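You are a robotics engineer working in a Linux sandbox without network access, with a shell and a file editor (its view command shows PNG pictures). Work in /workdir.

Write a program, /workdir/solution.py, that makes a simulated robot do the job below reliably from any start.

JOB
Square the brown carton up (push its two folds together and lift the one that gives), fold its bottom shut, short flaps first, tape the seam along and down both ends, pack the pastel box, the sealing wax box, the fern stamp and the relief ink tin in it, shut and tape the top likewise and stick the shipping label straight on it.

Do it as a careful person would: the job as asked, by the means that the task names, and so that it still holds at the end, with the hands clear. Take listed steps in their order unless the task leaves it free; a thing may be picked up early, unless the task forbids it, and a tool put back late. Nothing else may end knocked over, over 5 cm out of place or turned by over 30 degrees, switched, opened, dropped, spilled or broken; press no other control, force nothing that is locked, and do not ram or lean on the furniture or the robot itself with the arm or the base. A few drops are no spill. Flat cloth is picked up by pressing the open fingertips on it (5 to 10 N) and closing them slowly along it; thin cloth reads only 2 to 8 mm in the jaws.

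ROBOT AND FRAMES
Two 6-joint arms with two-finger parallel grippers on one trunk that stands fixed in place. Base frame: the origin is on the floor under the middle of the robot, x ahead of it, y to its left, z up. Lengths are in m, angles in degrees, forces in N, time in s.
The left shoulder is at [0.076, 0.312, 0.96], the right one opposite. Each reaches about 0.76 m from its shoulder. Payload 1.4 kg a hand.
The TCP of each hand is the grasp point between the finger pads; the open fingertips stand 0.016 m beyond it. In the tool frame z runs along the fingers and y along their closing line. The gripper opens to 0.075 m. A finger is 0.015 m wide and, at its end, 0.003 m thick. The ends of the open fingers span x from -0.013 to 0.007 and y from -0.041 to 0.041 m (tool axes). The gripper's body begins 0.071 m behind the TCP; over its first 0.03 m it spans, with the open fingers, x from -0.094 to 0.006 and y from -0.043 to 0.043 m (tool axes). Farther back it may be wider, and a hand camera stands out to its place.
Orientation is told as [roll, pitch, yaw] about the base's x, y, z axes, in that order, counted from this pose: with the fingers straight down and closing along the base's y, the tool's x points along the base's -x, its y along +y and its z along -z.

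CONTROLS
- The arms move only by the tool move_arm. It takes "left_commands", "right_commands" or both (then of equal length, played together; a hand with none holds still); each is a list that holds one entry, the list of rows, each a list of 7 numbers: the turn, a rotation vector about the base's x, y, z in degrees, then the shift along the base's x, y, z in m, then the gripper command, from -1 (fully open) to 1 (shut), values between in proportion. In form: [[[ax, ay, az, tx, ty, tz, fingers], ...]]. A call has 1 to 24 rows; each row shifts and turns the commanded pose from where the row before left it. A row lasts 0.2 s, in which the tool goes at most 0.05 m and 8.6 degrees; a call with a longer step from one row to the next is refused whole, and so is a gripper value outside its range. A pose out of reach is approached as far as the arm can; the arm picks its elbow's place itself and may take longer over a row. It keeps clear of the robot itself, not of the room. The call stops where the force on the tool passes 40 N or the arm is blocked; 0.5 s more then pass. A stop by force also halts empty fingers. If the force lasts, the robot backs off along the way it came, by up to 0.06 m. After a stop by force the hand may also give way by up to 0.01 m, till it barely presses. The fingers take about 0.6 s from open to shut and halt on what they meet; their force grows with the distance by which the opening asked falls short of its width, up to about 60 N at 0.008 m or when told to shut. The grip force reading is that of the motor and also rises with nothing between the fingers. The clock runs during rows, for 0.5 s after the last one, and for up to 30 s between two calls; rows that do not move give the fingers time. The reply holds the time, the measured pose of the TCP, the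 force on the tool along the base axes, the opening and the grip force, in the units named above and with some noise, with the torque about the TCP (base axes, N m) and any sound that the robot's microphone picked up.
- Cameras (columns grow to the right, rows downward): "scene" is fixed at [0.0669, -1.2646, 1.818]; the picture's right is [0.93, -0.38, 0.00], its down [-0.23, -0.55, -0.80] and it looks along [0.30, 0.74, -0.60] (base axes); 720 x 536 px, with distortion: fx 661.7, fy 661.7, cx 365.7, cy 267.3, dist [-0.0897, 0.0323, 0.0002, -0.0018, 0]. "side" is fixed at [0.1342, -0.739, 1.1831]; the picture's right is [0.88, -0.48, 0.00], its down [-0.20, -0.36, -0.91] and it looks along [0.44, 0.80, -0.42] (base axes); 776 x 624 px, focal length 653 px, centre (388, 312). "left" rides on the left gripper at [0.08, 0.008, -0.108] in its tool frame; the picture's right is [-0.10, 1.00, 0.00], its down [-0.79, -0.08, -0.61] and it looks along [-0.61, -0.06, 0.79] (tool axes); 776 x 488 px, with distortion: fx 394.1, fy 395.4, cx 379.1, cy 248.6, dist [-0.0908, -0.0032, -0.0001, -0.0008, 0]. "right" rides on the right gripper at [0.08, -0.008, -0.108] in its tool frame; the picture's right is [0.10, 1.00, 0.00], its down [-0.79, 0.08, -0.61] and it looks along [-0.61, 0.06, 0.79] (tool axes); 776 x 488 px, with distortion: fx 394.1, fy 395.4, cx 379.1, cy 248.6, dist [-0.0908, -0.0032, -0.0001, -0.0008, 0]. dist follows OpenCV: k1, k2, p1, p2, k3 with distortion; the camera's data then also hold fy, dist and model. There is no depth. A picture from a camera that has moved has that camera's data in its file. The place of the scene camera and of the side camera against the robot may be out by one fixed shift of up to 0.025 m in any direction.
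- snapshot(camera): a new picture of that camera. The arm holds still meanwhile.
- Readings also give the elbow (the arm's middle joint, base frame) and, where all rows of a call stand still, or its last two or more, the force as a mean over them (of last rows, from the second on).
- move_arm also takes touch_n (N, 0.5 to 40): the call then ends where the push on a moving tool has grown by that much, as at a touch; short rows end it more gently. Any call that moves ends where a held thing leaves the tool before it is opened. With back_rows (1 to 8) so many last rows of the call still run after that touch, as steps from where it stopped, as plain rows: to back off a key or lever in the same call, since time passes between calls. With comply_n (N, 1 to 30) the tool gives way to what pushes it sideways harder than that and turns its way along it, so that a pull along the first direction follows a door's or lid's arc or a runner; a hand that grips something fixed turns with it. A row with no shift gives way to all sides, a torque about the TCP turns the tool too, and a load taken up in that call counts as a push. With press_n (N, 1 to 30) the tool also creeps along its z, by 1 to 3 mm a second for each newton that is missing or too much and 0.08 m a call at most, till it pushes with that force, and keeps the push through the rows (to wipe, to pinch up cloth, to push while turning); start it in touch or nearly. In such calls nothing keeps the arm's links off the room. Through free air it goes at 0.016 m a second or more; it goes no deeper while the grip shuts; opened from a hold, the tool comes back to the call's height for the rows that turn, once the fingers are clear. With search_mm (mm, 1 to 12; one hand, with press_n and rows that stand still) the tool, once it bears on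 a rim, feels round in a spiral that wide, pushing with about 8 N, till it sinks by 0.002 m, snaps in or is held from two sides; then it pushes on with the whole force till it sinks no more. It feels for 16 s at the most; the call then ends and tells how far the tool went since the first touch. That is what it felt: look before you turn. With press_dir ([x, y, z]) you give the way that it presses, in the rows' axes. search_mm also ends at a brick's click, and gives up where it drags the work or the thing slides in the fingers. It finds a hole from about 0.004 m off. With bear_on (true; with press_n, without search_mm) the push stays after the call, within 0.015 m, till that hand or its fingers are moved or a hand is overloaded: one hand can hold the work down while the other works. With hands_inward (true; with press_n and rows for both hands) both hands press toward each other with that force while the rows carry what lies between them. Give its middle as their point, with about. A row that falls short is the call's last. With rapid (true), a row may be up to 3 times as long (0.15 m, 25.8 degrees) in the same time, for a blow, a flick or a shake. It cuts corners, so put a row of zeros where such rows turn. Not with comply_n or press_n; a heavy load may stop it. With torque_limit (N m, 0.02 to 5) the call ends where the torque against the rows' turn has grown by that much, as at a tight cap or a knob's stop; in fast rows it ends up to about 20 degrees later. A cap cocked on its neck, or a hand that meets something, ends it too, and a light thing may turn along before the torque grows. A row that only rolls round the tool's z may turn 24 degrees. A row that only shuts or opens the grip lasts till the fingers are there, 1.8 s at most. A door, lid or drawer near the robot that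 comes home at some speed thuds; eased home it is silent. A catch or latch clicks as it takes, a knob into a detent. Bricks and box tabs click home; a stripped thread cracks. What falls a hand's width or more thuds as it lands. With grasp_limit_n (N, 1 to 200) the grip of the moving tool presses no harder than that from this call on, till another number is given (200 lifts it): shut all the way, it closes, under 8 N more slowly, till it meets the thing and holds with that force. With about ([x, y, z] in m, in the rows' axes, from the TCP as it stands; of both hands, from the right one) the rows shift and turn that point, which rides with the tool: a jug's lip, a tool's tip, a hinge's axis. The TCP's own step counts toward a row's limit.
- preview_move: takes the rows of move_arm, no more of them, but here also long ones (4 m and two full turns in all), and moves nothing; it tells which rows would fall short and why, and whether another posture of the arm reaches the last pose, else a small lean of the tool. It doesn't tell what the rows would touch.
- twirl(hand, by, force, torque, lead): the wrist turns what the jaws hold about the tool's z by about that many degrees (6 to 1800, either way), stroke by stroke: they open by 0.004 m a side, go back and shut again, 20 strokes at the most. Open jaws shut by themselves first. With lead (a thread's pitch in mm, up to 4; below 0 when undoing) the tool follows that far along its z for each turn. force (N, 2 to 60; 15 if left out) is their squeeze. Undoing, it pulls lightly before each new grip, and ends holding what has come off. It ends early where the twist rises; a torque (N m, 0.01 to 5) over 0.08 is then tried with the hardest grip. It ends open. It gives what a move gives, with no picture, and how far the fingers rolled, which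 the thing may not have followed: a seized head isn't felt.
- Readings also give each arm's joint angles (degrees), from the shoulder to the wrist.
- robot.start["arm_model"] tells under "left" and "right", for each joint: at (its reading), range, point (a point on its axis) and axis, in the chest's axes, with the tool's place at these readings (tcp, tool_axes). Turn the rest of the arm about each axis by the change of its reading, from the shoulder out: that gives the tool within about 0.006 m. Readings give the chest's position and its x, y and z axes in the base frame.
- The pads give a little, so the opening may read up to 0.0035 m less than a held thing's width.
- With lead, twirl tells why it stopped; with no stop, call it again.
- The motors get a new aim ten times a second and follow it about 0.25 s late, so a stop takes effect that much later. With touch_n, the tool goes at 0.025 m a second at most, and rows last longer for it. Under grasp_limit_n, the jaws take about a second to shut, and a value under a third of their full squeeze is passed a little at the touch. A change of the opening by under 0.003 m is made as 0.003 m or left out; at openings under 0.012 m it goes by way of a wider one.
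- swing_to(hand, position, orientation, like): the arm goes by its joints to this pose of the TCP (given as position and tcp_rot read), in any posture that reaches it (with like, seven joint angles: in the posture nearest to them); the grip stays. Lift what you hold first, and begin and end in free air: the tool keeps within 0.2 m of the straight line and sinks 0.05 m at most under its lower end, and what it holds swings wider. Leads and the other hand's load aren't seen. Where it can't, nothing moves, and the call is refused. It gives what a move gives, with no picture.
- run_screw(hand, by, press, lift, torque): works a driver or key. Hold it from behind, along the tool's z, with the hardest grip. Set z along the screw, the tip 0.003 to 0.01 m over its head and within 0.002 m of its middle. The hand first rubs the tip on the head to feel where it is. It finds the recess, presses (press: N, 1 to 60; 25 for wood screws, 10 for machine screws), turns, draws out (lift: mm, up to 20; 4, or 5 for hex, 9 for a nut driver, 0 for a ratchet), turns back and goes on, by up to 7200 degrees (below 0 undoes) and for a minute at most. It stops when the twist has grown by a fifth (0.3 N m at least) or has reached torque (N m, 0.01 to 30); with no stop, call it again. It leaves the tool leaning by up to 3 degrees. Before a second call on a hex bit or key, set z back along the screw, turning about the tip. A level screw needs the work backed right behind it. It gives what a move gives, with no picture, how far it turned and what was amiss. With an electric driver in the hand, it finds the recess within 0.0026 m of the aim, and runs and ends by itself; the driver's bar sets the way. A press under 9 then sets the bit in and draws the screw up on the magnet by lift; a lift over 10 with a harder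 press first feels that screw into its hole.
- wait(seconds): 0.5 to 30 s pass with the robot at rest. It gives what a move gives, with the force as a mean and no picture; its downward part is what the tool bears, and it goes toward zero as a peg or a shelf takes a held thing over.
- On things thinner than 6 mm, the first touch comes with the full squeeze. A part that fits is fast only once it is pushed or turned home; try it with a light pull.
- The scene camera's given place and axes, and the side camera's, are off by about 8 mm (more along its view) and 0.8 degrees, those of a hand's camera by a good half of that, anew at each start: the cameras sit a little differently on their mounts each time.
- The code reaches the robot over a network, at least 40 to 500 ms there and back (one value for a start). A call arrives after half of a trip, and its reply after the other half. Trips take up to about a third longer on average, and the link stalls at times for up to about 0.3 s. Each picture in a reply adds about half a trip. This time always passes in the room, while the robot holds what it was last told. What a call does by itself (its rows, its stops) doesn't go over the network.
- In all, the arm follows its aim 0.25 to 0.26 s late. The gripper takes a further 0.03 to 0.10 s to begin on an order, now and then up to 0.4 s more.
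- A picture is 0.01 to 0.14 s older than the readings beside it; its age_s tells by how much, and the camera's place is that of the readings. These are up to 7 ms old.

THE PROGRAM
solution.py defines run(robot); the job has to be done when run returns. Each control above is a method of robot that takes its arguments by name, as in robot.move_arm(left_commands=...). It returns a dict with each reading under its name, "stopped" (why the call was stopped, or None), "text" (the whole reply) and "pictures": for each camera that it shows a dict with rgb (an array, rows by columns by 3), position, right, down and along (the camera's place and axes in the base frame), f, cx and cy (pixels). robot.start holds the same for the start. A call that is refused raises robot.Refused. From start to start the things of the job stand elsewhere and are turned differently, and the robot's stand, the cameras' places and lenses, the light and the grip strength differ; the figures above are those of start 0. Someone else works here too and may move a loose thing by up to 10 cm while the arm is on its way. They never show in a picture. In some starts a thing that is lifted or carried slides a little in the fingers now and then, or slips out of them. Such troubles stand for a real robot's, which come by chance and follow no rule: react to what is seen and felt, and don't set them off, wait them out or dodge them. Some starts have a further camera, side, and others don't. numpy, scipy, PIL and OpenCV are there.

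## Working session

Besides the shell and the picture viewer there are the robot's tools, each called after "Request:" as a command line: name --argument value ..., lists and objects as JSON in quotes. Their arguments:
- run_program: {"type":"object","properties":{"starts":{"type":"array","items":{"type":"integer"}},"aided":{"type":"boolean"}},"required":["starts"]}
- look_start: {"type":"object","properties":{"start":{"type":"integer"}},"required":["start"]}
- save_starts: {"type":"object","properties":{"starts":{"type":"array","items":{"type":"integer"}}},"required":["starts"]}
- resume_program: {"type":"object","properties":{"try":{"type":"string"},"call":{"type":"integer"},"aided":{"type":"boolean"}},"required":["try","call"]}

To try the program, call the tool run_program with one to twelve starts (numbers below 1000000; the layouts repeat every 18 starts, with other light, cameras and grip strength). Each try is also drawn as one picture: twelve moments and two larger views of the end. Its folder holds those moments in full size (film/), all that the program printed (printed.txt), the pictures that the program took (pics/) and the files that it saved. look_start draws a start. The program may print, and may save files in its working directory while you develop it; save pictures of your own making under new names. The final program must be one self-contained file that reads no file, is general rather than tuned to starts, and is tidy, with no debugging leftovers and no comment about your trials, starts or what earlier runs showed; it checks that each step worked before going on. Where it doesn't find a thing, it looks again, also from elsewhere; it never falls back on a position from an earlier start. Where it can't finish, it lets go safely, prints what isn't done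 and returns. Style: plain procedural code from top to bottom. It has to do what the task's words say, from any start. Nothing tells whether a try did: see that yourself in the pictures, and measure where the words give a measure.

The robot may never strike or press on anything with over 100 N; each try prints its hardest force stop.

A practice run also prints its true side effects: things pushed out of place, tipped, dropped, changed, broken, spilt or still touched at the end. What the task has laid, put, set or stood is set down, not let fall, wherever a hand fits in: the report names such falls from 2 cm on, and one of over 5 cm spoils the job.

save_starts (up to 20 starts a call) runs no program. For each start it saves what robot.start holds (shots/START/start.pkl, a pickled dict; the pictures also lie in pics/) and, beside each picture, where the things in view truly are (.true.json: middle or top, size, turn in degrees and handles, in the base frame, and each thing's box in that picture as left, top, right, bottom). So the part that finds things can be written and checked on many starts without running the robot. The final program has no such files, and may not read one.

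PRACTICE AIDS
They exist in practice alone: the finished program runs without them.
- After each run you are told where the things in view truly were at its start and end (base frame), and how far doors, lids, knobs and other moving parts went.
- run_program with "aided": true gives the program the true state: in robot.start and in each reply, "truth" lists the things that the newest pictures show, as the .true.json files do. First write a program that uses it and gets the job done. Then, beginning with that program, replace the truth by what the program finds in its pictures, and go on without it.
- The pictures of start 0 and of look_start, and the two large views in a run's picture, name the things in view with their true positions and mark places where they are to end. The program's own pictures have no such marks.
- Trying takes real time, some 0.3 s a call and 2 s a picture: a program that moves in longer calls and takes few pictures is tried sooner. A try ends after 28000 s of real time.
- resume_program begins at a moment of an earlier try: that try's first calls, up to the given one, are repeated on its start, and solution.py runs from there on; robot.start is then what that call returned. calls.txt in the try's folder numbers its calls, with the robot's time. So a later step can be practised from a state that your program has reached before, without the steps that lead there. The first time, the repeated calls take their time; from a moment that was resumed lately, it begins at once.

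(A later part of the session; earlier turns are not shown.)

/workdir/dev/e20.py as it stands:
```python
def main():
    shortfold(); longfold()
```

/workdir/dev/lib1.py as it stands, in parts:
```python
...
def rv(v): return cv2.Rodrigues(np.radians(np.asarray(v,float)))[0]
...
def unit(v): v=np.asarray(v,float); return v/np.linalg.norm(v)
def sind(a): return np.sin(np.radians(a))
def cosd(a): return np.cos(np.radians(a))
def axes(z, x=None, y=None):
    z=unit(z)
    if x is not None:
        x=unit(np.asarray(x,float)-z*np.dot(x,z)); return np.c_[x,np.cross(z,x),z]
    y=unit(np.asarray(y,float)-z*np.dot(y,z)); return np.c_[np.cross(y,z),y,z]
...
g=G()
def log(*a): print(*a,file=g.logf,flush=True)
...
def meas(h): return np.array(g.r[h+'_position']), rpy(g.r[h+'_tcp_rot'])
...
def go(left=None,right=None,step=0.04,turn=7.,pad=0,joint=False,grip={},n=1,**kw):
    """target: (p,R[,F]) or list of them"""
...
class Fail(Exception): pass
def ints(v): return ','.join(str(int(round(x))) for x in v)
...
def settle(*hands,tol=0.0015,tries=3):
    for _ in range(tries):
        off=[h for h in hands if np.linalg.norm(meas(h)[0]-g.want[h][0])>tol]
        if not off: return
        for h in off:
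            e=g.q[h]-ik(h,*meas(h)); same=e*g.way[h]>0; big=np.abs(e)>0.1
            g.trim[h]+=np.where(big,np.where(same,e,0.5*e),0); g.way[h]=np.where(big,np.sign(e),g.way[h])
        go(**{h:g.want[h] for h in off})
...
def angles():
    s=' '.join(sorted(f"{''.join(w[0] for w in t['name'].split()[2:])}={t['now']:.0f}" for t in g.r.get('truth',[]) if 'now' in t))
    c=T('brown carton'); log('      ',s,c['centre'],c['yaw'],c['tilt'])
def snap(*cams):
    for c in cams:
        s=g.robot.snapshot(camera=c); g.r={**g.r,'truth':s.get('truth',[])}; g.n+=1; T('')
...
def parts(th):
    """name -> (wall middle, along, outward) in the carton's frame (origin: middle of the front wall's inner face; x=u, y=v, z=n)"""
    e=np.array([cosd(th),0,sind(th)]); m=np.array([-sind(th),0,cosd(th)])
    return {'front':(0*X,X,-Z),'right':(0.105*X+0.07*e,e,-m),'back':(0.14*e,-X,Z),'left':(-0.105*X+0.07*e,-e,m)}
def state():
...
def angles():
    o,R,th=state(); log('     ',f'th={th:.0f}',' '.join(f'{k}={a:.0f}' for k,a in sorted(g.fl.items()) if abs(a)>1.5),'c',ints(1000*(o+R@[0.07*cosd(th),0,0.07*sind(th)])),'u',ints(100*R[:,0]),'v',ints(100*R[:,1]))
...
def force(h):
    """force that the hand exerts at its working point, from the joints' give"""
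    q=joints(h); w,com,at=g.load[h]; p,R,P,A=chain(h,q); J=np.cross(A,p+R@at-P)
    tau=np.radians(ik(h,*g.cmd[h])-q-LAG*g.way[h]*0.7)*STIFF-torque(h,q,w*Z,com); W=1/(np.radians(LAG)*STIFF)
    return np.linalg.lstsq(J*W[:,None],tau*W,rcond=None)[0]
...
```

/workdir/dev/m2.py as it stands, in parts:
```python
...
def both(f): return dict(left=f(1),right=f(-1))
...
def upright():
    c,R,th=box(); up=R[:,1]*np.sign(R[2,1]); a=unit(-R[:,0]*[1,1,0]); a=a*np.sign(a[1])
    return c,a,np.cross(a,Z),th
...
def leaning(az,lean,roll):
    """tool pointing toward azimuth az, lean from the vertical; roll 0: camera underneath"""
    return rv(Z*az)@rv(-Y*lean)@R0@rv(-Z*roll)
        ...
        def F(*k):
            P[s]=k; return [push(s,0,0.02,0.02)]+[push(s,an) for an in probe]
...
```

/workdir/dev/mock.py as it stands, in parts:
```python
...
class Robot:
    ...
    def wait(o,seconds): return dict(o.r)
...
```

Request:
resume_program --try "026_start0" --call 43 --aided true

```text
start 0: the program ran to its end; ended at 117 s after 15 calls; force stops 0; side effects: order carton left bottom is still touched; order carton back bottom is still touched; picture: runs/031_start0/film.png
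truly, at the start (base frame, m): brown carton middle [0.54, -0.063, 0.722], turned -111.0 degrees; pastel box middle [0.405, 0.252, 0.731], turned -26.0 degrees; brown carton inside top [0.498, -0.047, 0.793], turned -111.0 degrees; sealing wax box middle [0.414, 0.148, 0.73], turned -4.0 degrees; fern stamp middle [0.572, 0.229, 0.732], turned -149.0 degrees; relief ink tin middle [0.535, 0.124, 0.737], turned 62.0 degrees; shipping label middle [0.703, 0.185, 0.795], turned -78.0 degrees; brown carton back bottom flap middle [0.409, -0.163, 0.731], turned to 0.0 degrees (shut 90.0, open 0.0); brown carton front bottom flap middle [0.459, -0.032, 0.722], turned to 0.0 degrees (shut 90.0, open 0.0); brown carton right bottom flap middle [0.4, -0.197, 0.724], turned to -0.0 degrees (shut 90.0, open 0.0); brown carton left bottom flap middle [0.476, -0.001, 0.728], turned to 0.0 degrees (shut 90.0, open 0.0); brown carton back wall middle [0.489, -0.194, 0.731], turned to 178.0 degrees (shut 90.0, open 0.0); brown carton right wall middle [0.477, -0.227, 0.724], turned to 2.0 degrees (shut 90.0, open 0.0); brown carton left wall middle [0.553, -0.031, 0.728], turned to 2.0 degrees (shut 90.0, open 0.0); brown carton back top flap middle [0.57, -0.225, 0.731], turned to 0.0 degrees (shut 90.0, open 0.0); brown carton right top flap middle [0.554, -0.256, 0.724], turned to -0.0 degrees (shut 90.0, open 0.0)
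truly, at the end (base frame, m): brown carton middle [0.425, 0.013, 0.87], turned -120.0 degrees; pastel box middle [0.405, 0.252, 0.731], turned -26.0 degrees; brown carton inside top [0.465, -0.024, 0.935], turned -120.0 degrees; sealing wax box middle [0.414, 0.148, 0.73], turned -4.0 degrees; shipping label middle [0.703, 0.185, 0.795], turned -78.0 degrees; brown carton left bottom flap middle [0.493, 0.052, 0.984], turned to -19.4 degrees (shut 90.0, open 0.0); brown carton back bottom flap middle [0.477, -0.111, 0.984], turned to -20.5 degrees (shut 90.0, open 0.0); brown carton left wall middle [0.515, 0.044, 0.906], turned to 64.8 degrees (shut 90.0, open 0.0); brown carton right bottom flap middle [0.401, -0.122, 0.941], turned to 43.2 degrees (shut 90.0, open 0.0); brown carton back wall middle [0.499, -0.106, 0.902], turned to 115.2 degrees (shut 90.0, open 0.0); brown carton front bottom flap middle [0.392, 0.015, 0.949], turned to -1.3 degrees (shut 90.0, open 0.0); brown carton left top flap middle [0.546, 0.043, 0.83], turned to 0.0 degrees (shut 90.0, open 0.0); brown carton right wall middle [0.41, -0.137, 0.866], turned to 64.8 degrees (shut 90.0, open 0.0); brown carton back top flap middle [0.532, -0.107, 0.822], turned to -0.6 degrees (shut 90.0, open 0.0); brown carton front top flap middle [0.458, 0.012, 0.79], turned to -1.0 degrees (shut 90.0, open 0.0); brown carton right top flap middle [0.441, -0.138, 0.789], turned to -0.0 degrees (shut 90.0, open 0.0)
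truly, parts that move: brown carton back bottom flap turns from 90 (shut) to 0 (open) degrees: 0 at the start, -22.7 to 1.5 on the way, -20.5 at the end; brown carton front bottom flap turns from 90 (shut) to 0 (open) degrees: 0 at the start, -2 to 0.3 on the way, -1.3 at the end; brown carton right bottom flap turns from 90 (shut) to 0 (open) degrees: -0 at the start, -0 to 93.2 on the way, 43.2 at the end; brown carton left bottom flap turns from 90 (shut) to 0 (open) degrees: 0 at the start, -19.4 to 25.5 on the way, -19.4 at the end; brown carton back wall turns from 90 (shut) to 0 (open) degrees: 178 at the start, 92.8 to 178 on the way, 115.2 at the end; brown carton right wall turns from 90 (shut) to 0 (open) degrees: 2 at the start, 2 to 87.2 on the way, 64.8 at the end; brown carton left wall turns from 90 (shut) to 0 (open) degrees: 2 at the start, 2 to 87.2 on the way, 64.8 at the end; brown carton back top flap turns from 90 (shut) to 0 (open) degrees: 0 at the start, -0.6 to 5.2 on the way, -0.6 at the end
```

```bash
cd /workdir; dev/lg; dev/pics "" 0.6 3
```

```text
/workdir/runs/031_start0
resumed /workdir/runs/026_start0/hist.pkl 85.1 85.1
t88.5 L e-1,1,-1/0 F-1,1,1 R e0,1,-3/0 F0,0,0
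t90.7 L e-1,0,-1/0 F0,0,0 R e0,0,-2/0 F0,0,1 th=79 ft=2 c 478,-35,841 u -10,-100,0
t92.5 L e-4,1,-5/2 F-1,-2,0 R e-2,1,-7/1 F-1,2,1 th=78 lb=6 rb=9 c 479,-33,841 u -8,-100,0
t93.9 L e-5,5,-4/2 F-1,-6,-4 R e-2,-1,-7/2 F1,6,-4 th=78 bb=-2 lb=16 rb=22 c 479,-33,841 u -8,-100,0
t95.7 L e-2,17,-2/4 F0,-6,-7 R e1,-9,-2/2 F1,5,-6 th=78 bb=-5 fb=-2 lb=22 rb=33 c 480,-33,841 u -8,-100,0
t97.6 L e6,22,2/5 F0,-6,-7 R e0,-10,-5/2 F-1,3,-4 th=86 bb=-3 bt=3 lb=26 rb=63 c 481,-41,841 u -8,-100,0
t99.4 L e11,21,21/6 F1,-6,-11 R e-3,-12,-11/3 F-1,1,-2 th=87 bt=2 ft=-2 lb=9 rb=93 c 481,-55,841 u -12,-99,0
t101.7 L e21,5,33/7 F1,-3,-11 R e-7,-5,-7/2 F0,-1,-2 th=82 bb=-10 bt=3 ft=-2 lb=-4 rb=62 c 449,-52,841 u -55,-84,0
t103.5 L e26,-1,54/10 F4,-2,-16 R e2,2,6/1 F1,-2,-5 th=77 bb=-21 bt=5 ft=-3 rb=63 c 453,-49,841 u -57,-82,0
t104.8 L e27,-5,58/10 F4,-2,-16 R e4,6,10/1 F1,-2,-6 th=77 bb=-22 bt=5 ft=-4 rb=63 c 454,-49,841 u -57,-82,0
t113.5 L e5,0,0/1 F-1,0,0 R e-1,2,1/1 F0,-1,0 th=78 bb=-10 lb=-4 rb=47 c 417,-43,850 u -63,-78,0
t115.6 L e4,0,-10/2 F-3,2,5 R e-6,12,5/3 F1,-2,-1 th=65 bb=-21 lb=-19 rb=43 c 462,-47,886 u -49,-85,-19 WARN ('left', array([ 27.,  52.,  18., 108.,  39., -96.]))FAIL reach
```

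View /workdir/view/b.jpg

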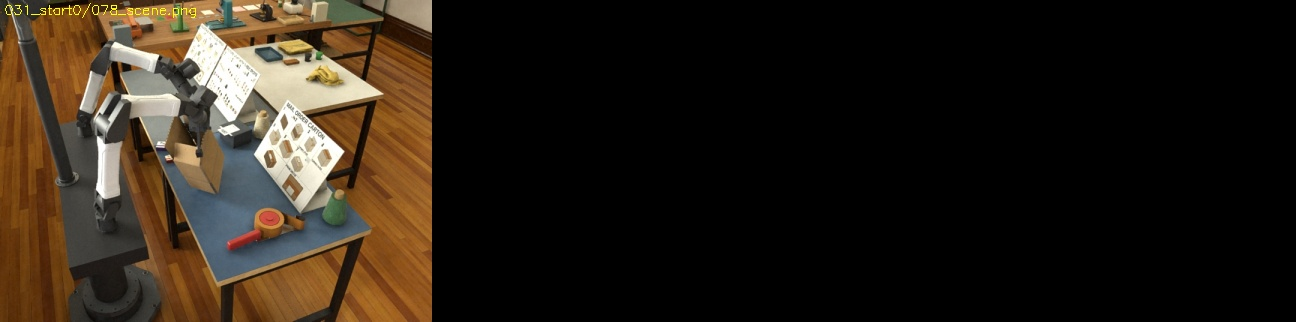

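```bash
cd /workdir; cat > dev/m3.py <<'E'
SIDE={'left':1,'right':-1}
def grips(w): return {'left':1-w/0.0375,'right':1-w/0.0375}
def swing(hinge,out,pose,width,goal,rad=0.056,bias=lambda s,an:0,ahead=11):
    """both hands push a flap each with the pad of the outer finger; hinge(s), out(s,angle), pose(s,angle)"""
    def local(s,R,w): return np.array([0.004,np.sign(R[:,1]@out(s,0))*w/2,0.016])
    def at(s,an,w,gap=0,up=0,F=0):
        o=out(s,an); r=Z*cosd(an)-o*sind(an); n=o*cosd(an)+Z*sind(an); R=pose(s,an)
        gap+=0.02*max(0,-R[:,2]@-n/-1 if False else R[:,2]@n)
        return hinge(s)+rad*r+(0.00175+gap)*n+up*Z-R@local(s,R,w),R,-F*(n+bias(s,an))
    w=width(0)
    go(**both(lambda s:[at(s,0,w,0.012,0.05)]),grip=grips(w),joint=True); settle('left','right',tol=0.003)
    go(**both(lambda s:at(s,0,w,0.012)),step=0.01); settle('left','right',tol=0.003); angles()
    go(**both(lambda s:at(s,5,w,F=3)),step=0.006); angles()
    for i in range(25):
        A={}; F={}
        for h,s in SIDE.items():
            p,R=meas(h); d=p+R@local(s,R,g.r[h+'_grip_width'])-hinge(s); o=out(s,30)
            A[s]=np.degrees(np.arctan2(-d@o,d[2]))+2; F[s]=np.clip(-force(h)@(o*cosd(A[s])+Z*sind(A[s])),2,9)
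        log('      est',ints(A.values()),ints(F.values()))
        if min(A.values())>goal-4: break
        step=ahead*(1 if min(A.values())<40 else 1.6)
        B={s:min(goal,A[s]+step,min(A.values())+step+8) for s in A}; w=width(min(A.values()))
        go(**both(lambda s:at(s,B[s],w,F=F[s]*(1 if A[s]<30 else 0.85))),step=0.008,n=2,grip=grips(w)); angles()
        if abs(g.th-90)>25: raise Fail('sheared')
    else: raise Fail('flap stuck')
    return at
def shortfold():
    c,a,f,th=upright(); o,Rc,th=state(); e=unit(Rc@parts(th)['right'][1]*[1,1,0]); e*=np.sign(e@f); m=np.cross(Z,e)
    out=lambda s,an:s*unit(a+(m-a)*np.clip(1-an/40,0,1))
    def pose(s,an):
        mm=s*out(s,an); ee=np.cross(mm,Z); lean=np.interp(an,(20,90),(42,28))
        return rv(-s*Z*np.interp(an,(60,115),(0,50)))@rv(-s*ee*np.interp(an,(0,60,115),(8,16,4)))@axes(-Z*cosd(lean)+ee*sind(lean),y=mm)
    at=swing(lambda s:c+0.0467*Z+s*0.1068*a+0.012*e,out,pose,lambda an:np.interp(an,(45,65,95),(0.05,0.04,0)),134)
    g.r=g.robot.wait(seconds=5); angles()
    go(**both(lambda s:at(s,110,0,up=0.045)),step=0.02); angles()
    go(**both(lambda s:(g.want["left" if s>0 else "right"][0]+0.07*Z+s*0.02*a,leaning(-s*60,50,0)))); angles()
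def longfold():
    c,a,f,th=upright(); lean=50; off=0.02
    def pose(s,an): return rv(-s*a*np.interp(an,(0,50,90),(8,20,12) if s>0 else (-28,-5,0)))@axes(-Z*cosd(lean)-s*a*sind(lean),x=s*a-Z*5)
    swing(lambda s:c+0.0507*Z-s*0.0718*f+s*off*a,lambda s,an:-s*f,pose,lambda an:np.interp(an,(10,40,60),(0.045,0.032,0.02)),86,0.054,lambda s,an:s*a*0.2*cosd(an))
    def hold(s,x,F=0,up=0):
        c,a,f,th=upright(); R=rv(Z*(30 if s>0 else 0))@axes(-Z*cosd(lean)-s*a*sind(lean),x=s*a-Z*5); return c+(0.0525+up)*Z+x*a-R@[0.007,0,0.016],R,-F*Z
    go(**both(lambda s:hold(s,s*off,6)),n=4,grip=grips(0.044)); angles(); snap('side')
    go(left=[hold(1,off,0,0.015),hold(1,0.075,0,0.015),hold(1,0.075,8)],right=[hold(-1,-off,10)]*3,n=2); angles()
    go(right=[hold(-1,-off,0,0.01),hold(-1,-0.1,0,0.1)],n=2); angles(); snap('side')
E
sed -i 's/max(0,-R\[:,2\]@-n\/-1 if False else R\[:,2\]@n)/max(0,R[:,2]@n)/' dev/m3.py
cat dev/lib1.py dev/m2.py dev/m3.py dev/e20.py > solution.py; python3 dev/mock.py 026_start0 43; grep -c est /tmp/mock_start0/log.txt
```

```text
 calls 74
8
```

Request:
resume_program --try "026_start0" --call 43 --aided true

```text
start 0: the program ran to its end; ended at 146 s after 34 calls; force stops 0; side effects: order carton back bottom is still touched; order carton front bottom is still touched; picture: runs/032_start0/film.png
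truly, at the start (base frame, m): brown carton middle [0.54, -0.063, 0.722], turned -111.0 degrees; pastel box middle [0.405, 0.252, 0.731], turned -26.0 degrees; brown carton inside top [0.498, -0.047, 0.793], turned -111.0 degrees; sealing wax box middle [0.414, 0.148, 0.73], turned -4.0 degrees; fern stamp middle [0.572, 0.229, 0.732], turned -149.0 degrees; relief ink tin middle [0.535, 0.124, 0.737], turned 62.0 degrees; shipping label middle [0.703, 0.185, 0.795], turned -78.0 degrees; brown carton back bottom flap middle [0.409, -0.163, 0.731], turned to 0.0 degrees (shut 90.0, open 0.0); brown carton front bottom flap middle [0.459, -0.032, 0.722], turned to 0.0 degrees (shut 90.0, open 0.0); brown carton right bottom flap middle [0.4, -0.197, 0.724], turned to -0.0 degrees (shut 90.0, open 0.0); brown carton left bottom flap middle [0.476, -0.001, 0.728], turned to 0.0 degrees (shut 90.0, open 0.0); brown carton back wall middle [0.489, -0.194, 0.731], turned to 178.0 degrees (shut 90.0, open 0.0); brown carton right wall middle [0.477, -0.227, 0.724], turned to 2.0 degrees (shut 90.0, open 0.0); brown carton left wall middle [0.553, -0.031, 0.728], turned to 2.0 degrees (shut 90.0, open 0.0); brown carton back top flap middle [0.57, -0.225, 0.731], turned to 0.0 degrees (shut 90.0, open 0.0); brown carton right top flap middle [0.554, -0.256, 0.724], turned to -0.0 degrees (shut 90.0, open 0.0)
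truly, at the end (base frame, m): brown carton middle [0.409, -0.014, 0.841], turned -106.0 degrees; pastel box middle [0.405, 0.252, 0.731], turned -26.0 degrees; brown carton inside top [0.478, -0.034, 0.886], turned -106.0 degrees; sealing wax box middle [0.414, 0.148, 0.73], turned -4.0 degrees; shipping label middle [0.703, 0.185, 0.795], turned -78.0 degrees; brown carton back bottom flap middle [0.543, -0.049, 0.927], turned to 9.6 degrees (shut 90.0, open 0.0); brown carton front bottom flap middle [0.41, -0.014, 0.928], turned to 1.2 degrees (shut 90.0, open 0.0); brown carton right bottom flap middle [0.458, -0.101, 0.895], turned to 78.9 degrees (shut 90.0, open 0.0); brown carton left bottom flap middle [0.5, 0.036, 0.891], turned to 86.2 degrees (shut 90.0, open 0.0); brown carton back wall middle [0.548, -0.05, 0.841], turned to 88.7 degrees (shut 90.0, open 0.0); brown carton left wall middle [0.509, 0.071, 0.841], turned to 91.3 degrees (shut 90.0, open 0.0); brown carton right wall middle [0.449, -0.135, 0.841], turned to 91.3 degrees (shut 90.0, open 0.0); brown carton front top flap middle [0.409, -0.014, 0.755], turned to -0.3 degrees (shut 90.0, open 0.0); brown carton back top flap middle [0.548, -0.05, 0.755], turned to 1.0 degrees (shut 90.0, open 0.0); brown carton right top flap middle [0.449, -0.135, 0.759], turned to -0.0 degrees (shut 90.0, open 0.0); leaflet middle [0.869, -0.165, 0.853], turned -90.0 degrees
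truly, parts that move: brown carton back bottom flap turns from 90 (shut) to 0 (open) degrees: 0 at the start, -3 to 20.3 on the way, 9.6 at the end; brown carton front bottom flap turns from 90 (shut) to 0 (open) degrees: 0 at the start, -2.6 to 12.8 on the way, 1.2 at the end; brown carton right bottom flap turns from 90 (shut) to 0 (open) degrees: -0 at the start, -0 to 131.6 on the way, 78.9 at the end; brown carton left bottom flap turns from 90 (shut) to 0 (open) degrees: 0 at the start, 0 to 143.8 on the way, 86.2 at the end; brown carton back wall turns from 90 (shut) to 0 (open) degrees: 178 at the start, 88.7 to 178 on the way, 88.7 at the end; brown carton right wall turns from 90 (shut) to 0 (open) degrees: 2 at the start, 2 to 91.3 on the way, 91.3 at the end; brown carton left wall turns from 90 (shut) to 0 (open) degrees: 2 at the start, 2 to 91.3 on the way, 91.3 at the end; brown carton back top flap turns from 90 (shut) to 0 (open) degrees: 0 at the start, -0.2 to 3.5 on the way, 1 at the end
```

```bash
cd /workdir; dev/lg; dev/pics "" 0.6 3
```

```text
/workdir/runs/032_start0
resumed /workdir/runs/026_start0/hist.pkl 85.1 85.1
t88.5 L e-1,1,-1/0 F-1,0,1 R e-1,1,-3/1 F0,0,1
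t89.8 R e2,1,1/0 F0,0,1
t91.9 L e-2,0,-1/0 F0,0,0 R e1,1,-1/1 F1,0,-1 th=79 ft=2 c 478,-35,841 u -10,-100,0
t93.7 L e-5,-2,-3/1 F-2,-2,1 R e3,6,-1/1 F0,2,1 th=79 lb=5 rb=8 c 480,-32,841 u -7,-100,0 est 9,12 2,2
t95.4 L e0,9,-2/2 F0,-3,0 R e3,-5,0/2 F2,4,-3 th=79 lb=8 rb=13 c 481,-33,841 u -8,-100,0 est 12,18 3,5
t96.9 L e-1,9,-2/2 F0,-4,-2 R e2,-3,0/1 F0,5,-3 th=79 lb=11 rb=19 c 480,-33,841 u -8,-100,0 est 15,25 5,6
t98.3 L e-2,9,-2/2 F0,-6,-3 R e3,-3,1/1 F0,5,-3 th=79 bb=-2 lb=14 rb=25 c 480,-33,841 u -8,-100,0 est 18,31 7,6
t99.7 L e-3,6,-2/2 F0,-7,-4 R e4,-4,1/1 F0,5,-3 th=79 bb=-3 lb=20 rb=28 c 480,-33,841 u -8,-100,0 est 24,34 8,6
t101.2 L e-6,-3,-5/2 F0,-6,-4 R e3,-4,1/2 F0,4,-3 th=83 bb=-2 fb=-2 lb=38 rb=36 c 480,-37,841 u -8,-100,0 est 41,39 8,5
t102.5 L e-5,1,-1/2 F1,-5,-6 R e3,-4,-1/1 F-1,4,-3 th=85 bb=-2 fb=-3 lb=51 rb=46 c 480,-39,841 u -9,-100,0 est 53,48 8,4
t104.3 L e-4,1,0/1 F0,-2,-6 R e1,-2,-3/1 F-1,2,-2 th=87 fb=-2 lb=73 rb=64 c 480,-40,841 u -10,-100,0 est 70,67 6,3
t106.1 L e-3,4,-8/2 F0,0,-4 R e-1,-3,0/1 F0,1,-3 th=87 lb=108 rb=82 c 478,-41,841 u -9,-100,0 est 97,84 4,3
t107.9 L e-6,1,-3/1 F0,2,-1 R e-2,2,-1/1 F0,-1,-2 th=88 lb=124 rb=99 c 478,-40,841 u -9,-100,0 est 113,103 2,2
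t109.5 L e-4,-5,4/1 F1,2,-2 R e3,1,2/1 F0,-1,-2 th=88 bt=2 lb=130 rb=114 c 478,-37,841 u -10,-100,0 est 122,117 3,2
t111.0 L e-4,-8,8/2 F2,2,-4 R e3,2,0/1 F-1,-2,-1 th=88 bt=2 lb=130 rb=128 c 478,-37,841 u -10,-100,0 est 122,133 4,2
t112.4 L e-1,-7,6/2 F1,3,-4 R e2,2,-1/1 F-1,-2,0 th=88 bt=4 lb=132 rb=130 c 480,-37,841 u -10,-100,0 est 125,133 5,2
t113.7 L e0,-6,6/2 F1,4,-4 R e2,2,-1/1 F-1,-2,0 th=88 bb=-2 bt=4 lb=133 rb=130 c 480,-37,841 u -10,-100,0 est 125,133 5,2
t115.3 L e-2,1,0/1 F0,3,-2 R e3,2,-1/1 F-1,-2,0 th=87 bb=-3 bt=3 lb=142 rb=131 c 480,-35,841 u -10,-99,0 est 135,133 4,2 th=87 bb=-3 bt=2 lb=144 rb=132 c 480,-35,841 u -10,-99,0
t123.1 L e-1,1,-2/0 F0,0,0 R e-1,-1,-4/1 F-1,-1,3 th=87 lb=86 rb=79 c 480,-26,841 u -14,-99,0
t125.3 L e0,0,-1/0 F0,0,1 R e0,0,-1/0 F0,0,1 th=87 lb=86 rb=79 c 480,-26,841 u -14,-99,0
t127.5 L e-1,1,0/0 F0,0,0 R e-2,0,-5/1 F0,0,1
t128.7 R e3,-1,3/1 F0,0,0
t130.1 R e0,0,1/0 F0,0,0
t132.2 L e-1,-1,-1/0 F0,0,0 R e0,0,-1/0 F0,0,0 th=87 lb=86 rb=79 c 480,-26,841 u -14,-99,0
t134.1 L e2,0,-1/0 F2,0,0 R e-4,0,-6/2 F-2,1,0 th=90 bb=8 fb=5 lb=86 rb=79 c 478,-26,842 u -19,-98,0 est 8,5 2,2
t135.5 L e-7,1,-2/2 F4,-2,-2 R e1,-3,-5/1 F-4,0,2 th=91 bb=12 fb=8 lb=86 rb=79 c 477,-28,842 u -25,-97,0 est 11,15 4,4
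t136.9 L e-7,1,-3/2 F6,-2,-3 R e4,-5,-4/2 F-4,2,0 th=91 bb=15 fb=10 lb=86 rb=79 c 477,-29,842 u -26,-97,0 est 14,22 6,4
t138.3 L e-6,1,-2/2 F7,-3,-4 R e7,-6,-3/2 F-5,2,-1 th=91 bb=17 bt=2 fb=12 lb=86 rb=79 c 477,-30,841 u -26,-97,0 est 17,26 9,5
t139.7 L e-5,2,0/2 F9,-4,-6 R e9,-7,-2/2 F-6,2,-2 th=90 bb=19 bt=3 fb=13 ft=-2 lb=86 rb=79 c 481,-30,841 u -26,-96,0 est 22,26 9,7
t141.2 L e-8,2,2/2 F9,-4,-7 R e9,-8,-2/2 F-7,3,-3 th=91 bb=20 bt=3 fb=13 ft=-2 lb=86 rb=79 c 481,-31,841 u -27,-96,0 est 23,27 9,8
t142.7 L e-8,2,3/3 F10,-4,-7 R e9,-8,-2/2 F-7,3,-4 th=91 bb=20 bt=3 fb=13 ft=-2 lb=86 rb=79 c 482,-31,841 u -27,-96,0 est 23,29 9,8 TEXT ['stopped in row 2 (right hand): the arm was blocked (hand on something outside); the commanded pose is now the measured one']
t144.6 L e-21,1,2/6 F0,0,0 R e24,-10,5/6 F1,0,-1FAIL stopped in row 2 (right hand): the arm was blocked (hand on something outside); the commanded pose is now the measured one
```

```bash
cd /workdir; sed -i 's/(0.05,0.04,0)),134)/(0.05,0.04,0)),141)/; s/wait(seconds=5)/wait(seconds=20)/; s/lean=50; off=0.02/lean=52; off=0.014/' dev/m3.py
cat dev/lib1.py dev/m2.py dev/m3.py dev/e20.py > solution.py; python3 dev/mock.py 026_start0 43
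```

```text
 calls 74
```

Request:
resume_program --try "026_start0" --call 43 --aided true

```text
start 0: the program ran to its end; ended at 132 s after 30 calls; force stops 0; side effects: order carton left bottom is still touched; order carton right bottom is still touched; order carton back bottom is still touched; picture: runs/033_start0/film.png
truly, at the start (base frame, m): brown carton middle [0.54, -0.063, 0.722], turned -111.0 degrees; pastel box middle [0.405, 0.252, 0.731], turned -26.0 degrees; brown carton inside top [0.498, -0.047, 0.793], turned -111.0 degrees; sealing wax box middle [0.414, 0.148, 0.73], turned -4.0 degrees; fern stamp middle [0.572, 0.229, 0.732], turned -149.0 degrees; relief ink tin middle [0.535, 0.124, 0.737], turned 62.0 degrees; shipping label middle [0.703, 0.185, 0.795], turned -78.0 degrees; brown carton back bottom flap middle [0.409, -0.163, 0.731], turned to 0.0 degrees (shut 90.0, open 0.0); brown carton front bottom flap middle [0.459, -0.032, 0.722], turned to 0.0 degrees (shut 90.0, open 0.0); brown carton right bottom flap middle [0.4, -0.197, 0.724], turned to -0.0 degrees (shut 90.0, open 0.0); brown carton left bottom flap middle [0.476, -0.001, 0.728], turned to 0.0 degrees (shut 90.0, open 0.0); brown carton back wall middle [0.489, -0.194, 0.731], turned to 178.0 degrees (shut 90.0, open 0.0); brown carton right wall middle [0.477, -0.227, 0.724], turned to 2.0 degrees (shut 90.0, open 0.0); brown carton left wall middle [0.553, -0.031, 0.728], turned to 2.0 degrees (shut 90.0, open 0.0); brown carton back top flap middle [0.57, -0.225, 0.731], turned to 0.0 degrees (shut 90.0, open 0.0); brown carton right top flap middle [0.554, -0.256, 0.724], turned to -0.0 degrees (shut 90.0, open 0.0)
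truly, at the end (base frame, m): brown carton middle [0.41, -0.022, 0.841], turned -97.0 degrees; pastel box middle [0.405, 0.252, 0.731], turned -26.0 degrees; brown carton inside top [0.481, -0.03, 0.886], turned -97.0 degrees; sealing wax box middle [0.414, 0.148, 0.73], turned -4.0 degrees; shipping label middle [0.703, 0.185, 0.795], turned -78.0 degrees; brown carton left bottom flap middle [0.489, 0.05, 0.86], turned to 142.1 degrees (shut 90.0, open 0.0); brown carton right bottom flap middle [0.472, -0.117, 0.861], turned to 139.1 degrees (shut 90.0, open 0.0); brown carton left wall middle [0.493, 0.072, 0.841], turned to 86.5 degrees (shut 90.0, open 0.0); brown carton right wall middle [0.468, -0.14, 0.841], turned to 86.5 degrees (shut 90.0, open 0.0); brown carton back wall middle [0.551, -0.047, 0.841], turned to 93.5 degrees (shut 90.0, open 0.0); brown carton left top flap middle [0.493, 0.072, 0.759], turned to 0.0 degrees (shut 90.0, open 0.0); brown carton back bottom flap middle [0.553, -0.047, 0.928], turned to -2.3 degrees (shut 90.0, open 0.0); brown carton right top flap middle [0.468, -0.14, 0.759], turned to -0.0 degrees (shut 90.0, open 0.0); brown carton front bottom flap middle [0.409, -0.021, 0.928], turned to -1.4 degrees (shut 90.0, open 0.0); brown carton back top flap middle [0.55, -0.047, 0.755], turned to 2.1 degrees (shut 90.0, open 0.0); brown carton front top flap middle [0.41, -0.022, 0.755], turned to 0.1 degrees (shut 90.0, open 0.0)
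truly, parts that move: brown carton back bottom flap turns from 90 (shut) to 0 (open) degrees: 0 at the start, -2.8 to 1.5 on the way, -2.3 at the end; brown carton front bottom flap turns from 90 (shut) to 0 (open) degrees: 0 at the start, -3 to 0.3 on the way, -1.4 at the end; brown carton right bottom flap turns from 90 (shut) to 0 (open) degrees: -0 at the start, -0 to 139.1 on the way, 139.1 at the end; brown carton left bottom flap turns from 90 (shut) to 0 (open) degrees: 0 at the start, 0 to 142.1 on the way, 142.1 at the end; brown carton back wall turns from 90 (shut) to 0 (open) degrees: 178 at the start, 92.4 to 178 on the way, 93.5 at the end; brown carton right wall turns from 90 (shut) to 0 (open) degrees: 2 at the start, 2 to 87.6 on the way, 86.5 at the end; brown carton left wall turns from 90 (shut) to 0 (open) degrees: 2 at the start, 2 to 87.6 on the way, 86.5 at the end; brown carton back top flap turns from 90 (shut) to 0 (open) degrees: 0 at the start, -0.2 to 2.4 on the way, 2.1 at the end
```

```bash
cd /workdir; dev/lg | tail -n +13; dev/pics "" 0.6 3
```

```text
t103.9 L e-3,2,1/1 F1,-3,-7 R e1,-4,-4/1 F0,2,-3 th=86 fb=-2 lb=72 rb=64 c 480,-41,841 u -10,-99,0 est 69,67 7,4
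t105.6 L e-3,4,-10/2 F-1,1,-2 R e0,-3,-3/1 F0,0,-2 th=87 lb=110 rb=85 c 479,-40,841 u -10,-99,0 est 98,88 2,2
t107.6 L e-3,-3,0/1 F0,1,-1 R e-2,4,0/1 F0,-2,-1 th=87 bt=2 lb=122 rb=102 c 479,-39,841 u -10,-100,0 est 112,105 2,2
t109.2 L e-2,-7,5/1 F1,2,-2 R e4,1,3/1 F0,-1,-4 th=88 lb=129 rb=116 c 478,-37,841 u -11,-99,0 est 121,119 3,3
t110.6 L e0,-10,10/3 F1,3,-3 R e3,-2,-4/1 F-1,-2,0 th=88 bt=2 lb=132 rb=138 c 480,-37,841 u -11,-99,0 est 125,141 4,2
t112.0 L e0,-3,5/2 F0,3,-2 R e3,2,-1/1 F-1,-2,-1 th=87 bb=-2 bt=2 lb=142 rb=138 c 481,-34,841 u -12,-99,0 est 135,140 3,2
t113.5 L e0,-3,5/2 F0,3,-2 R e3,2,-1/1 F-1,-2,-1 th=87 bb=-2 bt=2 lb=142 rb=138 c 481,-34,841 u -12,-99,0 est 135,140 3,2
t114.9 L e0,-3,5/2 F0,3,-2 R e3,2,-1/1 F-1,-2,-1 th=87 bb=-2 bt=2 lb=142 rb=138 c 481,-34,841 u -12,-99,0 est 135,140 3,2
t116.3 L e0,-3,5/2 F0,3,-2 R e3,2,-1/1 F-1,-2,-1 th=87 bb=-2 bt=2 lb=142 rb=138 c 481,-34,841 u -12,-99,0 est 135,140 3,2
t117.7 L e0,-3,5/2 F0,2,-1 R e3,2,-1/1 F-1,-2,-1 th=87 bb=-2 bt=2 lb=142 rb=138 c 481,-34,841 u -12,-99,0 est 135,140 3,2
t119.2 L e0,-3,5/2 F0,2,-2 R e3,2,-1/1 F-1,-2,-1 th=86 bb=-2 bt=2 lb=142 rb=138 c 481,-34,841 u -12,-99,0 est 135,140 3,2
t120.7 L e0,-3,5/2 F0,2,-2 R e3,2,-1/1 F-1,-2,-1 th=86 bb=-2 bt=2 lb=142 rb=139 c 481,-34,841 u -12,-99,0 est 135,140 3,2
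t122.1 L e0,-3,5/2 F0,2,-2 R e3,2,-1/1 F-1,-2,-1 th=86 bb=-2 bt=2 lb=142 rb=139 c 481,-34,841 u -12,-99,0 est 135,140 3,2
t123.5 L e0,-3,5/2 F0,2,-2 R e3,2,-1/1 F-1,-2,-1 th=86 bb=-2 bt=2 lb=142 rb=139 c 481,-34,841 u -12,-99,0 est 135,140 3,2
t124.9 L e0,-3,5/2 F0,2,-2 R e3,2,-1/1 F-1,-2,-1 th=86 bb=-2 bt=2 lb=142 rb=139 c 481,-34,841 u -12,-99,0 est 135,140 3,2
t126.3 L e0,-3,5/2 F0,2,-2 R e3,2,-1/1 F-1,-2,-1 th=86 bb=-2 bt=2 lb=142 rb=139 c 481,-34,841 u -12,-99,0 est 135,140 3,2
t127.7 L e0,-3,5/2 F0,2,-2 R e3,2,-1/1 F-1,-2,-1 th=86 bb=-2 bt=2 lb=142 rb=139 c 481,-34,841 u -12,-99,0 est 135,140 3,2
t129.2 L e0,-3,5/2 F0,2,-2 R e3,2,-1/1 F-1,-2,-1 th=86 bb=-2 bt=2 lb=142 rb=139 c 481,-34,841 u -12,-99,0 est 135,140 3,2
t130.6 L e0,-3,5/2 F0,2,-2 R e3,2,-1/1 F-1,-2,-1 th=86 bb=-2 bt=2 lb=142 rb=139 c 481,-34,841 u -12,-99,0FAIL flap stuck
```

```bash
cd /workdir; tail -2 runs/033_start0/calls.txt; python3 - <<'E'
s=open('dev/m3.py').read()
s=s.replace("if min(A.values())>goal-4: break","if min(A.values())>goal-7: break")
open('dev/m3.py','w').write(s)
E
cat > dev/e21.py <<'E'
def main():
    c,a,f,th=upright()
    go(**both(lambda s:(g.want["left" if s>0 else "right"][0]+0.07*Z-s*0.01*a,None)),step=0.02); angles()
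    go(**both(lambda s:(g.want["left" if s>0 else "right"][0]+0.07*Z+s*0.02*a,leaning(-s*60,50,0)))); angles()
    longfold()
E
cat dev/lib1.py dev/m2.py dev/m3.py dev/e21.py > solution.py; python3 dev/mock.py 033_start0 72
```

```text
72 130.6 s move_arm
73 131.1 s snapshot
 calls 90
```

Request:
resume_program --try "033_start0" --call 72 --aided true

```text
start 0: the program ran to its end; ended at 179 s after 32 calls; force stops 0; side effects: order carton back bottom is still touched; order carton front bottom is still touched; picture: runs/034_start0/film.png
truly, at the start (base frame, m): brown carton middle [0.54, -0.063, 0.722], turned -111.0 degrees; pastel box middle [0.405, 0.252, 0.731], turned -26.0 degrees; brown carton inside top [0.498, -0.047, 0.793], turned -111.0 degrees; sealing wax box middle [0.414, 0.148, 0.73], turned -4.0 degrees; fern stamp middle [0.572, 0.229, 0.732], turned -149.0 degrees; relief ink tin middle [0.535, 0.124, 0.737], turned 62.0 degrees; shipping label middle [0.703, 0.185, 0.795], turned -78.0 degrees; brown carton back bottom flap middle [0.409, -0.163, 0.731], turned to 0.0 degrees (shut 90.0, open 0.0); brown carton front bottom flap middle [0.459, -0.032, 0.722], turned to 0.0 degrees (shut 90.0, open 0.0); brown carton right bottom flap middle [0.4, -0.197, 0.724], turned to -0.0 degrees (shut 90.0, open 0.0); brown carton left bottom flap middle [0.476, -0.001, 0.728], turned to 0.0 degrees (shut 90.0, open 0.0); brown carton back wall middle [0.489, -0.194, 0.731], turned to 178.0 degrees (shut 90.0, open 0.0); brown carton right wall middle [0.477, -0.227, 0.724], turned to 2.0 degrees (shut 90.0, open 0.0); brown carton left wall middle [0.553, -0.031, 0.728], turned to 2.0 degrees (shut 90.0, open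 0.0); brown carton back top flap middle [0.57, -0.225, 0.731], turned to 0.0 degrees (shut 90.0, open 0.0); brown carton right top flap middle [0.554, -0.256, 0.724], turned to -0.0 degrees (shut 90.0, open 0.0)
truly, at the end (base frame, m): brown carton middle [0.41, -0.014, 0.841], turned -107.0 degrees; pastel box middle [0.405, 0.252, 0.731], turned -26.0 degrees; brown carton inside top [0.478, -0.034, 0.886], turned -107.0 degrees; sealing wax box middle [0.414, 0.148, 0.73], turned -4.0 degrees; shipping label middle [0.703, 0.185, 0.795], turned -78.0 degrees; brown carton front bottom flap middle [0.439, -0.022, 0.91], turned to 60.7 degrees (shut 90.0, open 0.0); brown carton back bottom flap middle [0.529, -0.049, 0.922], turned to 32.7 degrees (shut 90.0, open 0.0); brown carton left bottom flap middle [0.499, 0.034, 0.89], turned to 87.6 degrees (shut 90.0, open 0.0); brown carton right bottom flap middle [0.458, -0.102, 0.89], turned to 87.6 degrees (shut 90.0, open 0.0); brown carton back wall middle [0.547, -0.055, 0.841], turned to 90.1 degrees (shut 90.0, open 0.0); brown carton left wall middle [0.509, 0.068, 0.841], turned to 89.9 degrees (shut 90.0, open 0.0); brown carton right wall middle [0.448, -0.137, 0.841], turned to 89.9 degrees (shut 90.0, open 0.0); brown carton front top flap middle [0.411, -0.014, 0.755], turned to 1.8 degrees (shut 90.0, open 0.0); brown carton left top flap middle [0.509, 0.068, 0.759], turned to 0.0 degrees (shut 90.0, open 0.0); brown carton back top flap middle [0.547, -0.055, 0.755], turned to -0.2 degrees (shut 90.0, open 0.0); brown carton right top flap middle [0.448, -0.137, 0.759], turned to -0.0 degrees (shut 90.0, open 0.0)
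truly, parts that move: brown carton back bottom flap turns from 90 (shut) to 0 (open) degrees: 0 at the start, -2.8 to 32.7 on the way, 32.7 at the end; brown carton front bottom flap turns from 90 (shut) to 0 (open) degrees: 0 at the start, -3 to 60.7 on the way, 60.7 at the end; brown carton right bottom flap turns from 90 (shut) to 0 (open) degrees: -0 at the start, -0 to 139 on the way, 87.6 at the end; brown carton left bottom flap turns from 90 (shut) to 0 (open) degrees: 0 at the start, 0 to 142.1 on the way, 87.6 at the end; brown carton back wall turns from 90 (shut) to 0 (open) degrees: 178 at the start, 90 to 178 on the way, 90.1 at the end; brown carton right wall turns from 90 (shut) to 0 (open) degrees: 2 at the start, 2 to 90 on the way, 89.9 at the end; brown carton left wall turns from 90 (shut) to 0 (open) degrees: 2 at the start, 2 to 90 on the way, 89.9 at the end; brown carton back top flap turns from 90 (shut) to 0 (open) degrees: 0 at the start, -0.2 to 2.4 on the way, -0.2 at the end
```

```bash
cd /workdir; dev/lg; dev/pics "" 0.6 3
```

```text
/workdir/runs/034_start0
resumed /workdir/runs/033_start0/hist.pkl 130.6 130.6
t132.6 L e0,1,-2/0 F-1,1,2 R e-1,0,-3/0 F-1,0,2 th=87 lb=86 rb=84 c 478,-31,841 u -16,-99,0
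t134.6 L e-1,1,-2/0 F-1,1,1 R e0,-2,-1/0 F-1,0,1 th=87 lb=86 rb=84 c 478,-31,841 u -16,-99,0
t136.8 L e-1,1,-1/1 F0,0,0 R e-1,0,-4/0 F0,0,0
t138.1 R e1,0,-2/0 F0,0,0
t140.1 L e-1,-1,-1/0 F0,0,0 R e0,1,0/0 F1,0,0 th=87 lb=86 rb=84 c 478,-31,841 u -16,-99,0
t141.9 L e0,0,-2/0 F3,0,0 R e-4,0,-6/2 F-2,1,0 th=88 bb=8 fb=5 lb=86 rb=84 c 475,-31,842 u -19,-98,0 est 6,5 3,2
t143.3 L e-8,1,-1/2 F4,-2,-1 R e2,-3,-4/1 F-4,0,1 th=88 bb=11 fb=8 lb=86 rb=84 c 475,-32,842 u -21,-98,0 est 8,14 4,4
t144.8 L e-6,2,-2/2 F6,-3,-3 R e3,-3,-3/2 F-5,1,0 th=88 bb=16 fb=11 lb=86 rb=84 c 476,-33,842 u -22,-98,0 est 12,22 6,5
t146.2 L e-4,1,0/1 F7,-3,-4 R e6,-5,-4/2 F-7,0,0 th=89 bb=19 fb=12 lb=86 rb=84 c 477,-34,841 u -23,-97,0 est 18,24 8,6
t147.7 L e-1,0,1/1 F8,-4,-5 R e7,-6,-3/2 F-7,1,-1 th=89 bb=22 fb=22 lb=86 rb=84 c 478,-35,841 u -25,-97,0 est 27,28 9,7
t149.1 L e0,0,2/1 F7,-3,-7 R e6,-7,-3/2 F-7,2,-3 th=90 bb=26 fb=32 lb=86 rb=84 c 480,-35,841 u -28,-96,0 est 36,34 9,8
t150.5 L e-1,-1,4/1 F6,-3,-7 R e9,-7,0/2 F-6,2,-3 th=90 bb=29 fb=41 lb=86 rb=86 c 481,-35,841 u -29,-96,0 est 44,35 9,7
t152.0 L e0,-2,2/1 F5,-2,-7 R e9,-7,1/3 F-5,2,-4 th=90 bb=29 fb=52 lb=87 rb=87 c 480,-34,841 u -28,-96,0 est 52,35 9,7
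t153.4 L e1,-2,2/1 F5,-2,-7 R e9,-7,1/2 F-5,2,-4 th=90 bb=29 fb=53 lb=87 rb=87 c 480,-34,841 u -28,-96,0 est 53,35 8,7
t154.9 L e1,-2,2/1 F4,-2,-7 R e9,-6,1/2 F-5,2,-4 th=90 bb=29 fb=53 lb=87 rb=87 c 480,-34,841 u -28,-96,0 est 53,35 8,6
t156.3 L e1,-1,2/1 F5,-2,-7 R e10,-6,2/2 F-5,2,-4 th=90 bb=29 fb=53 lb=87 rb=87 c 480,-34,841 u -28,-96,0 est 53,34 8,6
t157.7 L e-1,0,-1/1 F4,-2,-7 R e9,-6,1/2 F-5,2,-4 th=90 bb=29 fb=55 lb=87 rb=87 c 479,-34,841 u -29,-96,0 est 54,35 8,6
t159.1 L e-2,0,-2/1 F4,-1,-6 R e8,-6,1/2 F-5,2,-3 th=90 bb=29 fb=55 lb=87 rb=87 c 479,-34,841 u -28,-96,0 est 54,36 7,6
t160.6 L e-2,0,-1/1 F4,-1,-6 R e8,-6,1/2 F-5,2,-3 th=90 bb=30 fb=56 lb=87 rb=87 c 479,-34,841 u -28,-96,0 est 55,37 7,6
t162.0 L e-3,0,-1/1 F4,-2,-6 R e8,-6,2/3 F-5,2,-3 th=90 bb=30 fb=56 lb=87 rb=87 c 479,-34,841 u -28,-96,0 est 54,37 7,6
t163.4 L e-3,0,-1/1 F4,-2,-6 R e8,-6,1/2 F-5,2,-4 th=90 bb=32 fb=56 ft=2 lb=87 rb=87 c 478,-34,841 u -29,-96,0 est 54,39 7,6
t164.8 L e-3,0,-1/1 F4,-2,-6 R e9,-6,2/3 F-5,2,-3 th=90 bb=32 fb=58 ft=2 lb=88 rb=87 c 478,-34,841 u -29,-96,0 est 57,39 7,6
t166.3 L e-3,0,-1/1 F4,-2,-6 R e9,-6,3/3 F-5,2,-3 th=90 bb=32 fb=59 ft=2 lb=88 rb=87 c 478,-34,841 u -29,-96,0 est 57,39 7,6
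t167.7 L e-3,0,-1/1 F4,-2,-6 R e9,-6,3/3 F-5,2,-3 th=90 bb=32 fb=59 ft=2 lb=88 rb=87 c 478,-34,841 u -29,-96,0 est 57,39 8,6
t169.2 L e-3,0,-1/1 F4,-2,-7 R e9,-6,3/3 F-5,2,-3 th=90 bb=32 fb=59 ft=2 lb=88 rb=87 c 478,-34,841 u -29,-96,0 est 57,39 8,6
t170.7 L e-3,0,-1/1 F4,-2,-7 R e9,-6,3/3 F-5,2,-3 th=90 bb=32 fb=59 ft=2 lb=88 rb=88 c 478,-34,841 u -29,-96,0 est 57,39 8,6
t172.1 L e-3,0,-2/1 F4,-2,-7 R e9,-6,3/3 F-5,2,-3 th=90 bb=32 fb=60 ft=2 lb=88 rb=88 c 478,-34,841 u -29,-96,0 est 58,39 8,6
t173.6 L e-3,0,-2/1 F4,-2,-7 R e9,-6,2/3 F-5,2,-3 th=90 bb=33 fb=60 ft=2 lb=88 rb=88 c 478,-34,841 u -29,-96,0 est 58,40 8,6
t175.1 L e-3,0,-2/1 F4,-2,-7 R e9,-6,3/3 F-5,2,-4 th=90 bb=33 fb=61 ft=2 lb=88 rb=88 c 478,-34,841 u -29,-96,0 est 58,39 8,6
t176.5 L e-3,0,-2/1 F4,-2,-7 R e9,-6,3/2 F-5,2,-4 th=90 bb=33 fb=61 ft=2 lb=88 rb=88 c 478,-34,841 u -29,-96,0 est 58,40 8,6
t177.9 L e-3,0,-2/1 F4,-2,-7 R e9,-6,3/3 F-4,2,-4 th=90 bb=33 fb=61 ft=2 lb=88 rb=88 c 478,-34,841 u -29,-96,0FAIL flap stuck
```

```bash
cd /workdir; python3 - <<'E'
s=open('dev/m3.py').read()
s=s.replace("sind(A[s])),2,9)","sind(A[s])),2,12)")
s=s.replace("F=F[s]*(1 if A[s]<30 else 0.85))","F=F[s]*np.interp(A[s]-last[s],(3,step),(1.15,0.9)))")
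s=s.replace("step=0.008,n=2,grip=grips(w)); angles()\n","step=0.008,n=2,grip=grips(w)); angles(); last=A\n")
s=s.replace("    for i in range(25):","    last={1:0,-1:0}\n    for i in range(18):")
open('dev/m3.py','w').write(s)
E
cat dev/lib1.py dev/m2.py dev/m3.py dev/e21.py > solution.py; python3 dev/mock.py 033_start0 72
```

```text
 calls 90
```

Request:
resume_program --try "033_start0" --call 72 --aided true

```text
start 0: the program ran to its end; ended at 160 s after 18 calls; force stops 0; side effects: order carton back bottom is still touched; order carton front bottom is still touched; picture: runs/035_start0/film.png
truly, at the start (base frame, m): brown carton middle [0.54, -0.063, 0.722], turned -111.0 degrees; pastel box middle [0.405, 0.252, 0.731], turned -26.0 degrees; brown carton inside top [0.498, -0.047, 0.793], turned -111.0 degrees; sealing wax box middle [0.414, 0.148, 0.73], turned -4.0 degrees; fern stamp middle [0.572, 0.229, 0.732], turned -149.0 degrees; relief ink tin middle [0.535, 0.124, 0.737], turned 62.0 degrees; shipping label middle [0.703, 0.185, 0.795], turned -78.0 degrees; brown carton back bottom flap middle [0.409, -0.163, 0.731], turned to 0.0 degrees (shut 90.0, open 0.0); brown carton front bottom flap middle [0.459, -0.032, 0.722], turned to 0.0 degrees (shut 90.0, open 0.0); brown carton right bottom flap middle [0.4, -0.197, 0.724], turned to -0.0 degrees (shut 90.0, open 0.0); brown carton left bottom flap middle [0.476, -0.001, 0.728], turned to 0.0 degrees (shut 90.0, open 0.0); brown carton back wall middle [0.489, -0.194, 0.731], turned to 178.0 degrees (shut 90.0, open 0.0); brown carton right wall middle [0.477, -0.227, 0.724], turned to 2.0 degrees (shut 90.0, open 0.0); brown carton left wall middle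 [0.553, -0.031, 0.728], turned to 2.0 degrees (shut 90.0, open 0.0); brown carton back top flap middle [0.57, -0.225, 0.731], turned to 0.0 degrees (shut 90.0, open 0.0); brown carton right top flap middle [0.554, -0.256, 0.724], turned to -0.0 degrees (shut 90.0, open 0.0)
truly, at the end (base frame, m): brown carton middle [0.413, -0.013, 0.841], turned -107.0 degrees; pastel box middle [0.405, 0.252, 0.731], turned -26.0 degrees; brown carton inside top [0.481, -0.035, 0.886], turned -107.0 degrees; sealing wax box middle [0.414, 0.148, 0.73], turned -4.0 degrees; relief ink tin middle [0.551, 0.148, 0.737], turned 62.0 degrees; shipping label middle [0.703, 0.185, 0.795], turned -78.0 degrees; brown carton left bottom flap middle [0.502, 0.034, 0.888], turned to 90.0 degrees (shut 90.0, open 0.0); brown carton left wall middle [0.513, 0.068, 0.841], turned to 90.0 degrees (shut 90.0, open 0.0); brown carton back bottom flap middle [0.516, -0.045, 0.892], turned to 90.3 degrees (shut 90.0, open 0.0); brown carton front bottom flap middle [0.447, -0.024, 0.892], turned to 89.9 degrees (shut 90.0, open 0.0); brown carton right bottom flap middle [0.46, -0.102, 0.888], turned to 90.0 degrees (shut 90.0, open 0.0); brown carton back wall middle [0.55, -0.056, 0.841], turned to 90.0 degrees (shut 90.0, open 0.0); brown carton left top flap middle [0.513, 0.068, 0.759], turned to 0.0 degrees (shut 90.0, open 0.0); brown carton right wall middle [0.45, -0.137, 0.841], turned to 90.0 degrees (shut 90.0, open 0.0); brown carton back top flap middle [0.548, -0.055, 0.755], turned to 2.7 degrees (shut 90.0, open 0.0); brown carton front top flap middle [0.414, -0.014, 0.755], turned to 2.8 degrees (shut 90.0, open 0.0)
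truly, parts that move: brown carton back bottom flap turns from 90 (shut) to 0 (open) degrees: 0 at the start, -2.3 to 90.3 on the way, 90.3 at the end; brown carton front bottom flap turns from 90 (shut) to 0 (open) degrees: 0 at the start, -1.4 to 90.3 on the way, 89.9 at the end; brown carton right bottom flap turns from 90 (shut) to 0 (open) degrees: -0 at the start, -0 to 139 on the way, 90 at the end; brown carton left bottom flap turns from 90 (shut) to 0 (open) degrees: 0 at the start, 0 to 142.1 on the way, 90 at the end; brown carton back wall turns from 90 (shut) to 0 (open) degrees: 178 at the start, 90 to 178 on the way, 90 at the end; brown carton right wall turns from 90 (shut) to 0 (open) degrees: 2 at the start, 2 to 90 on the way, 90 at the end; brown carton left wall turns from 90 (shut) to 0 (open) degrees: 2 at the start, 2 to 90 on the way, 90 at the end; brown carton back top flap turns from 90 (shut) to 0 (open) degrees: 0 at the start, 0 to 7.8 on the way, 2.7 at the end
```

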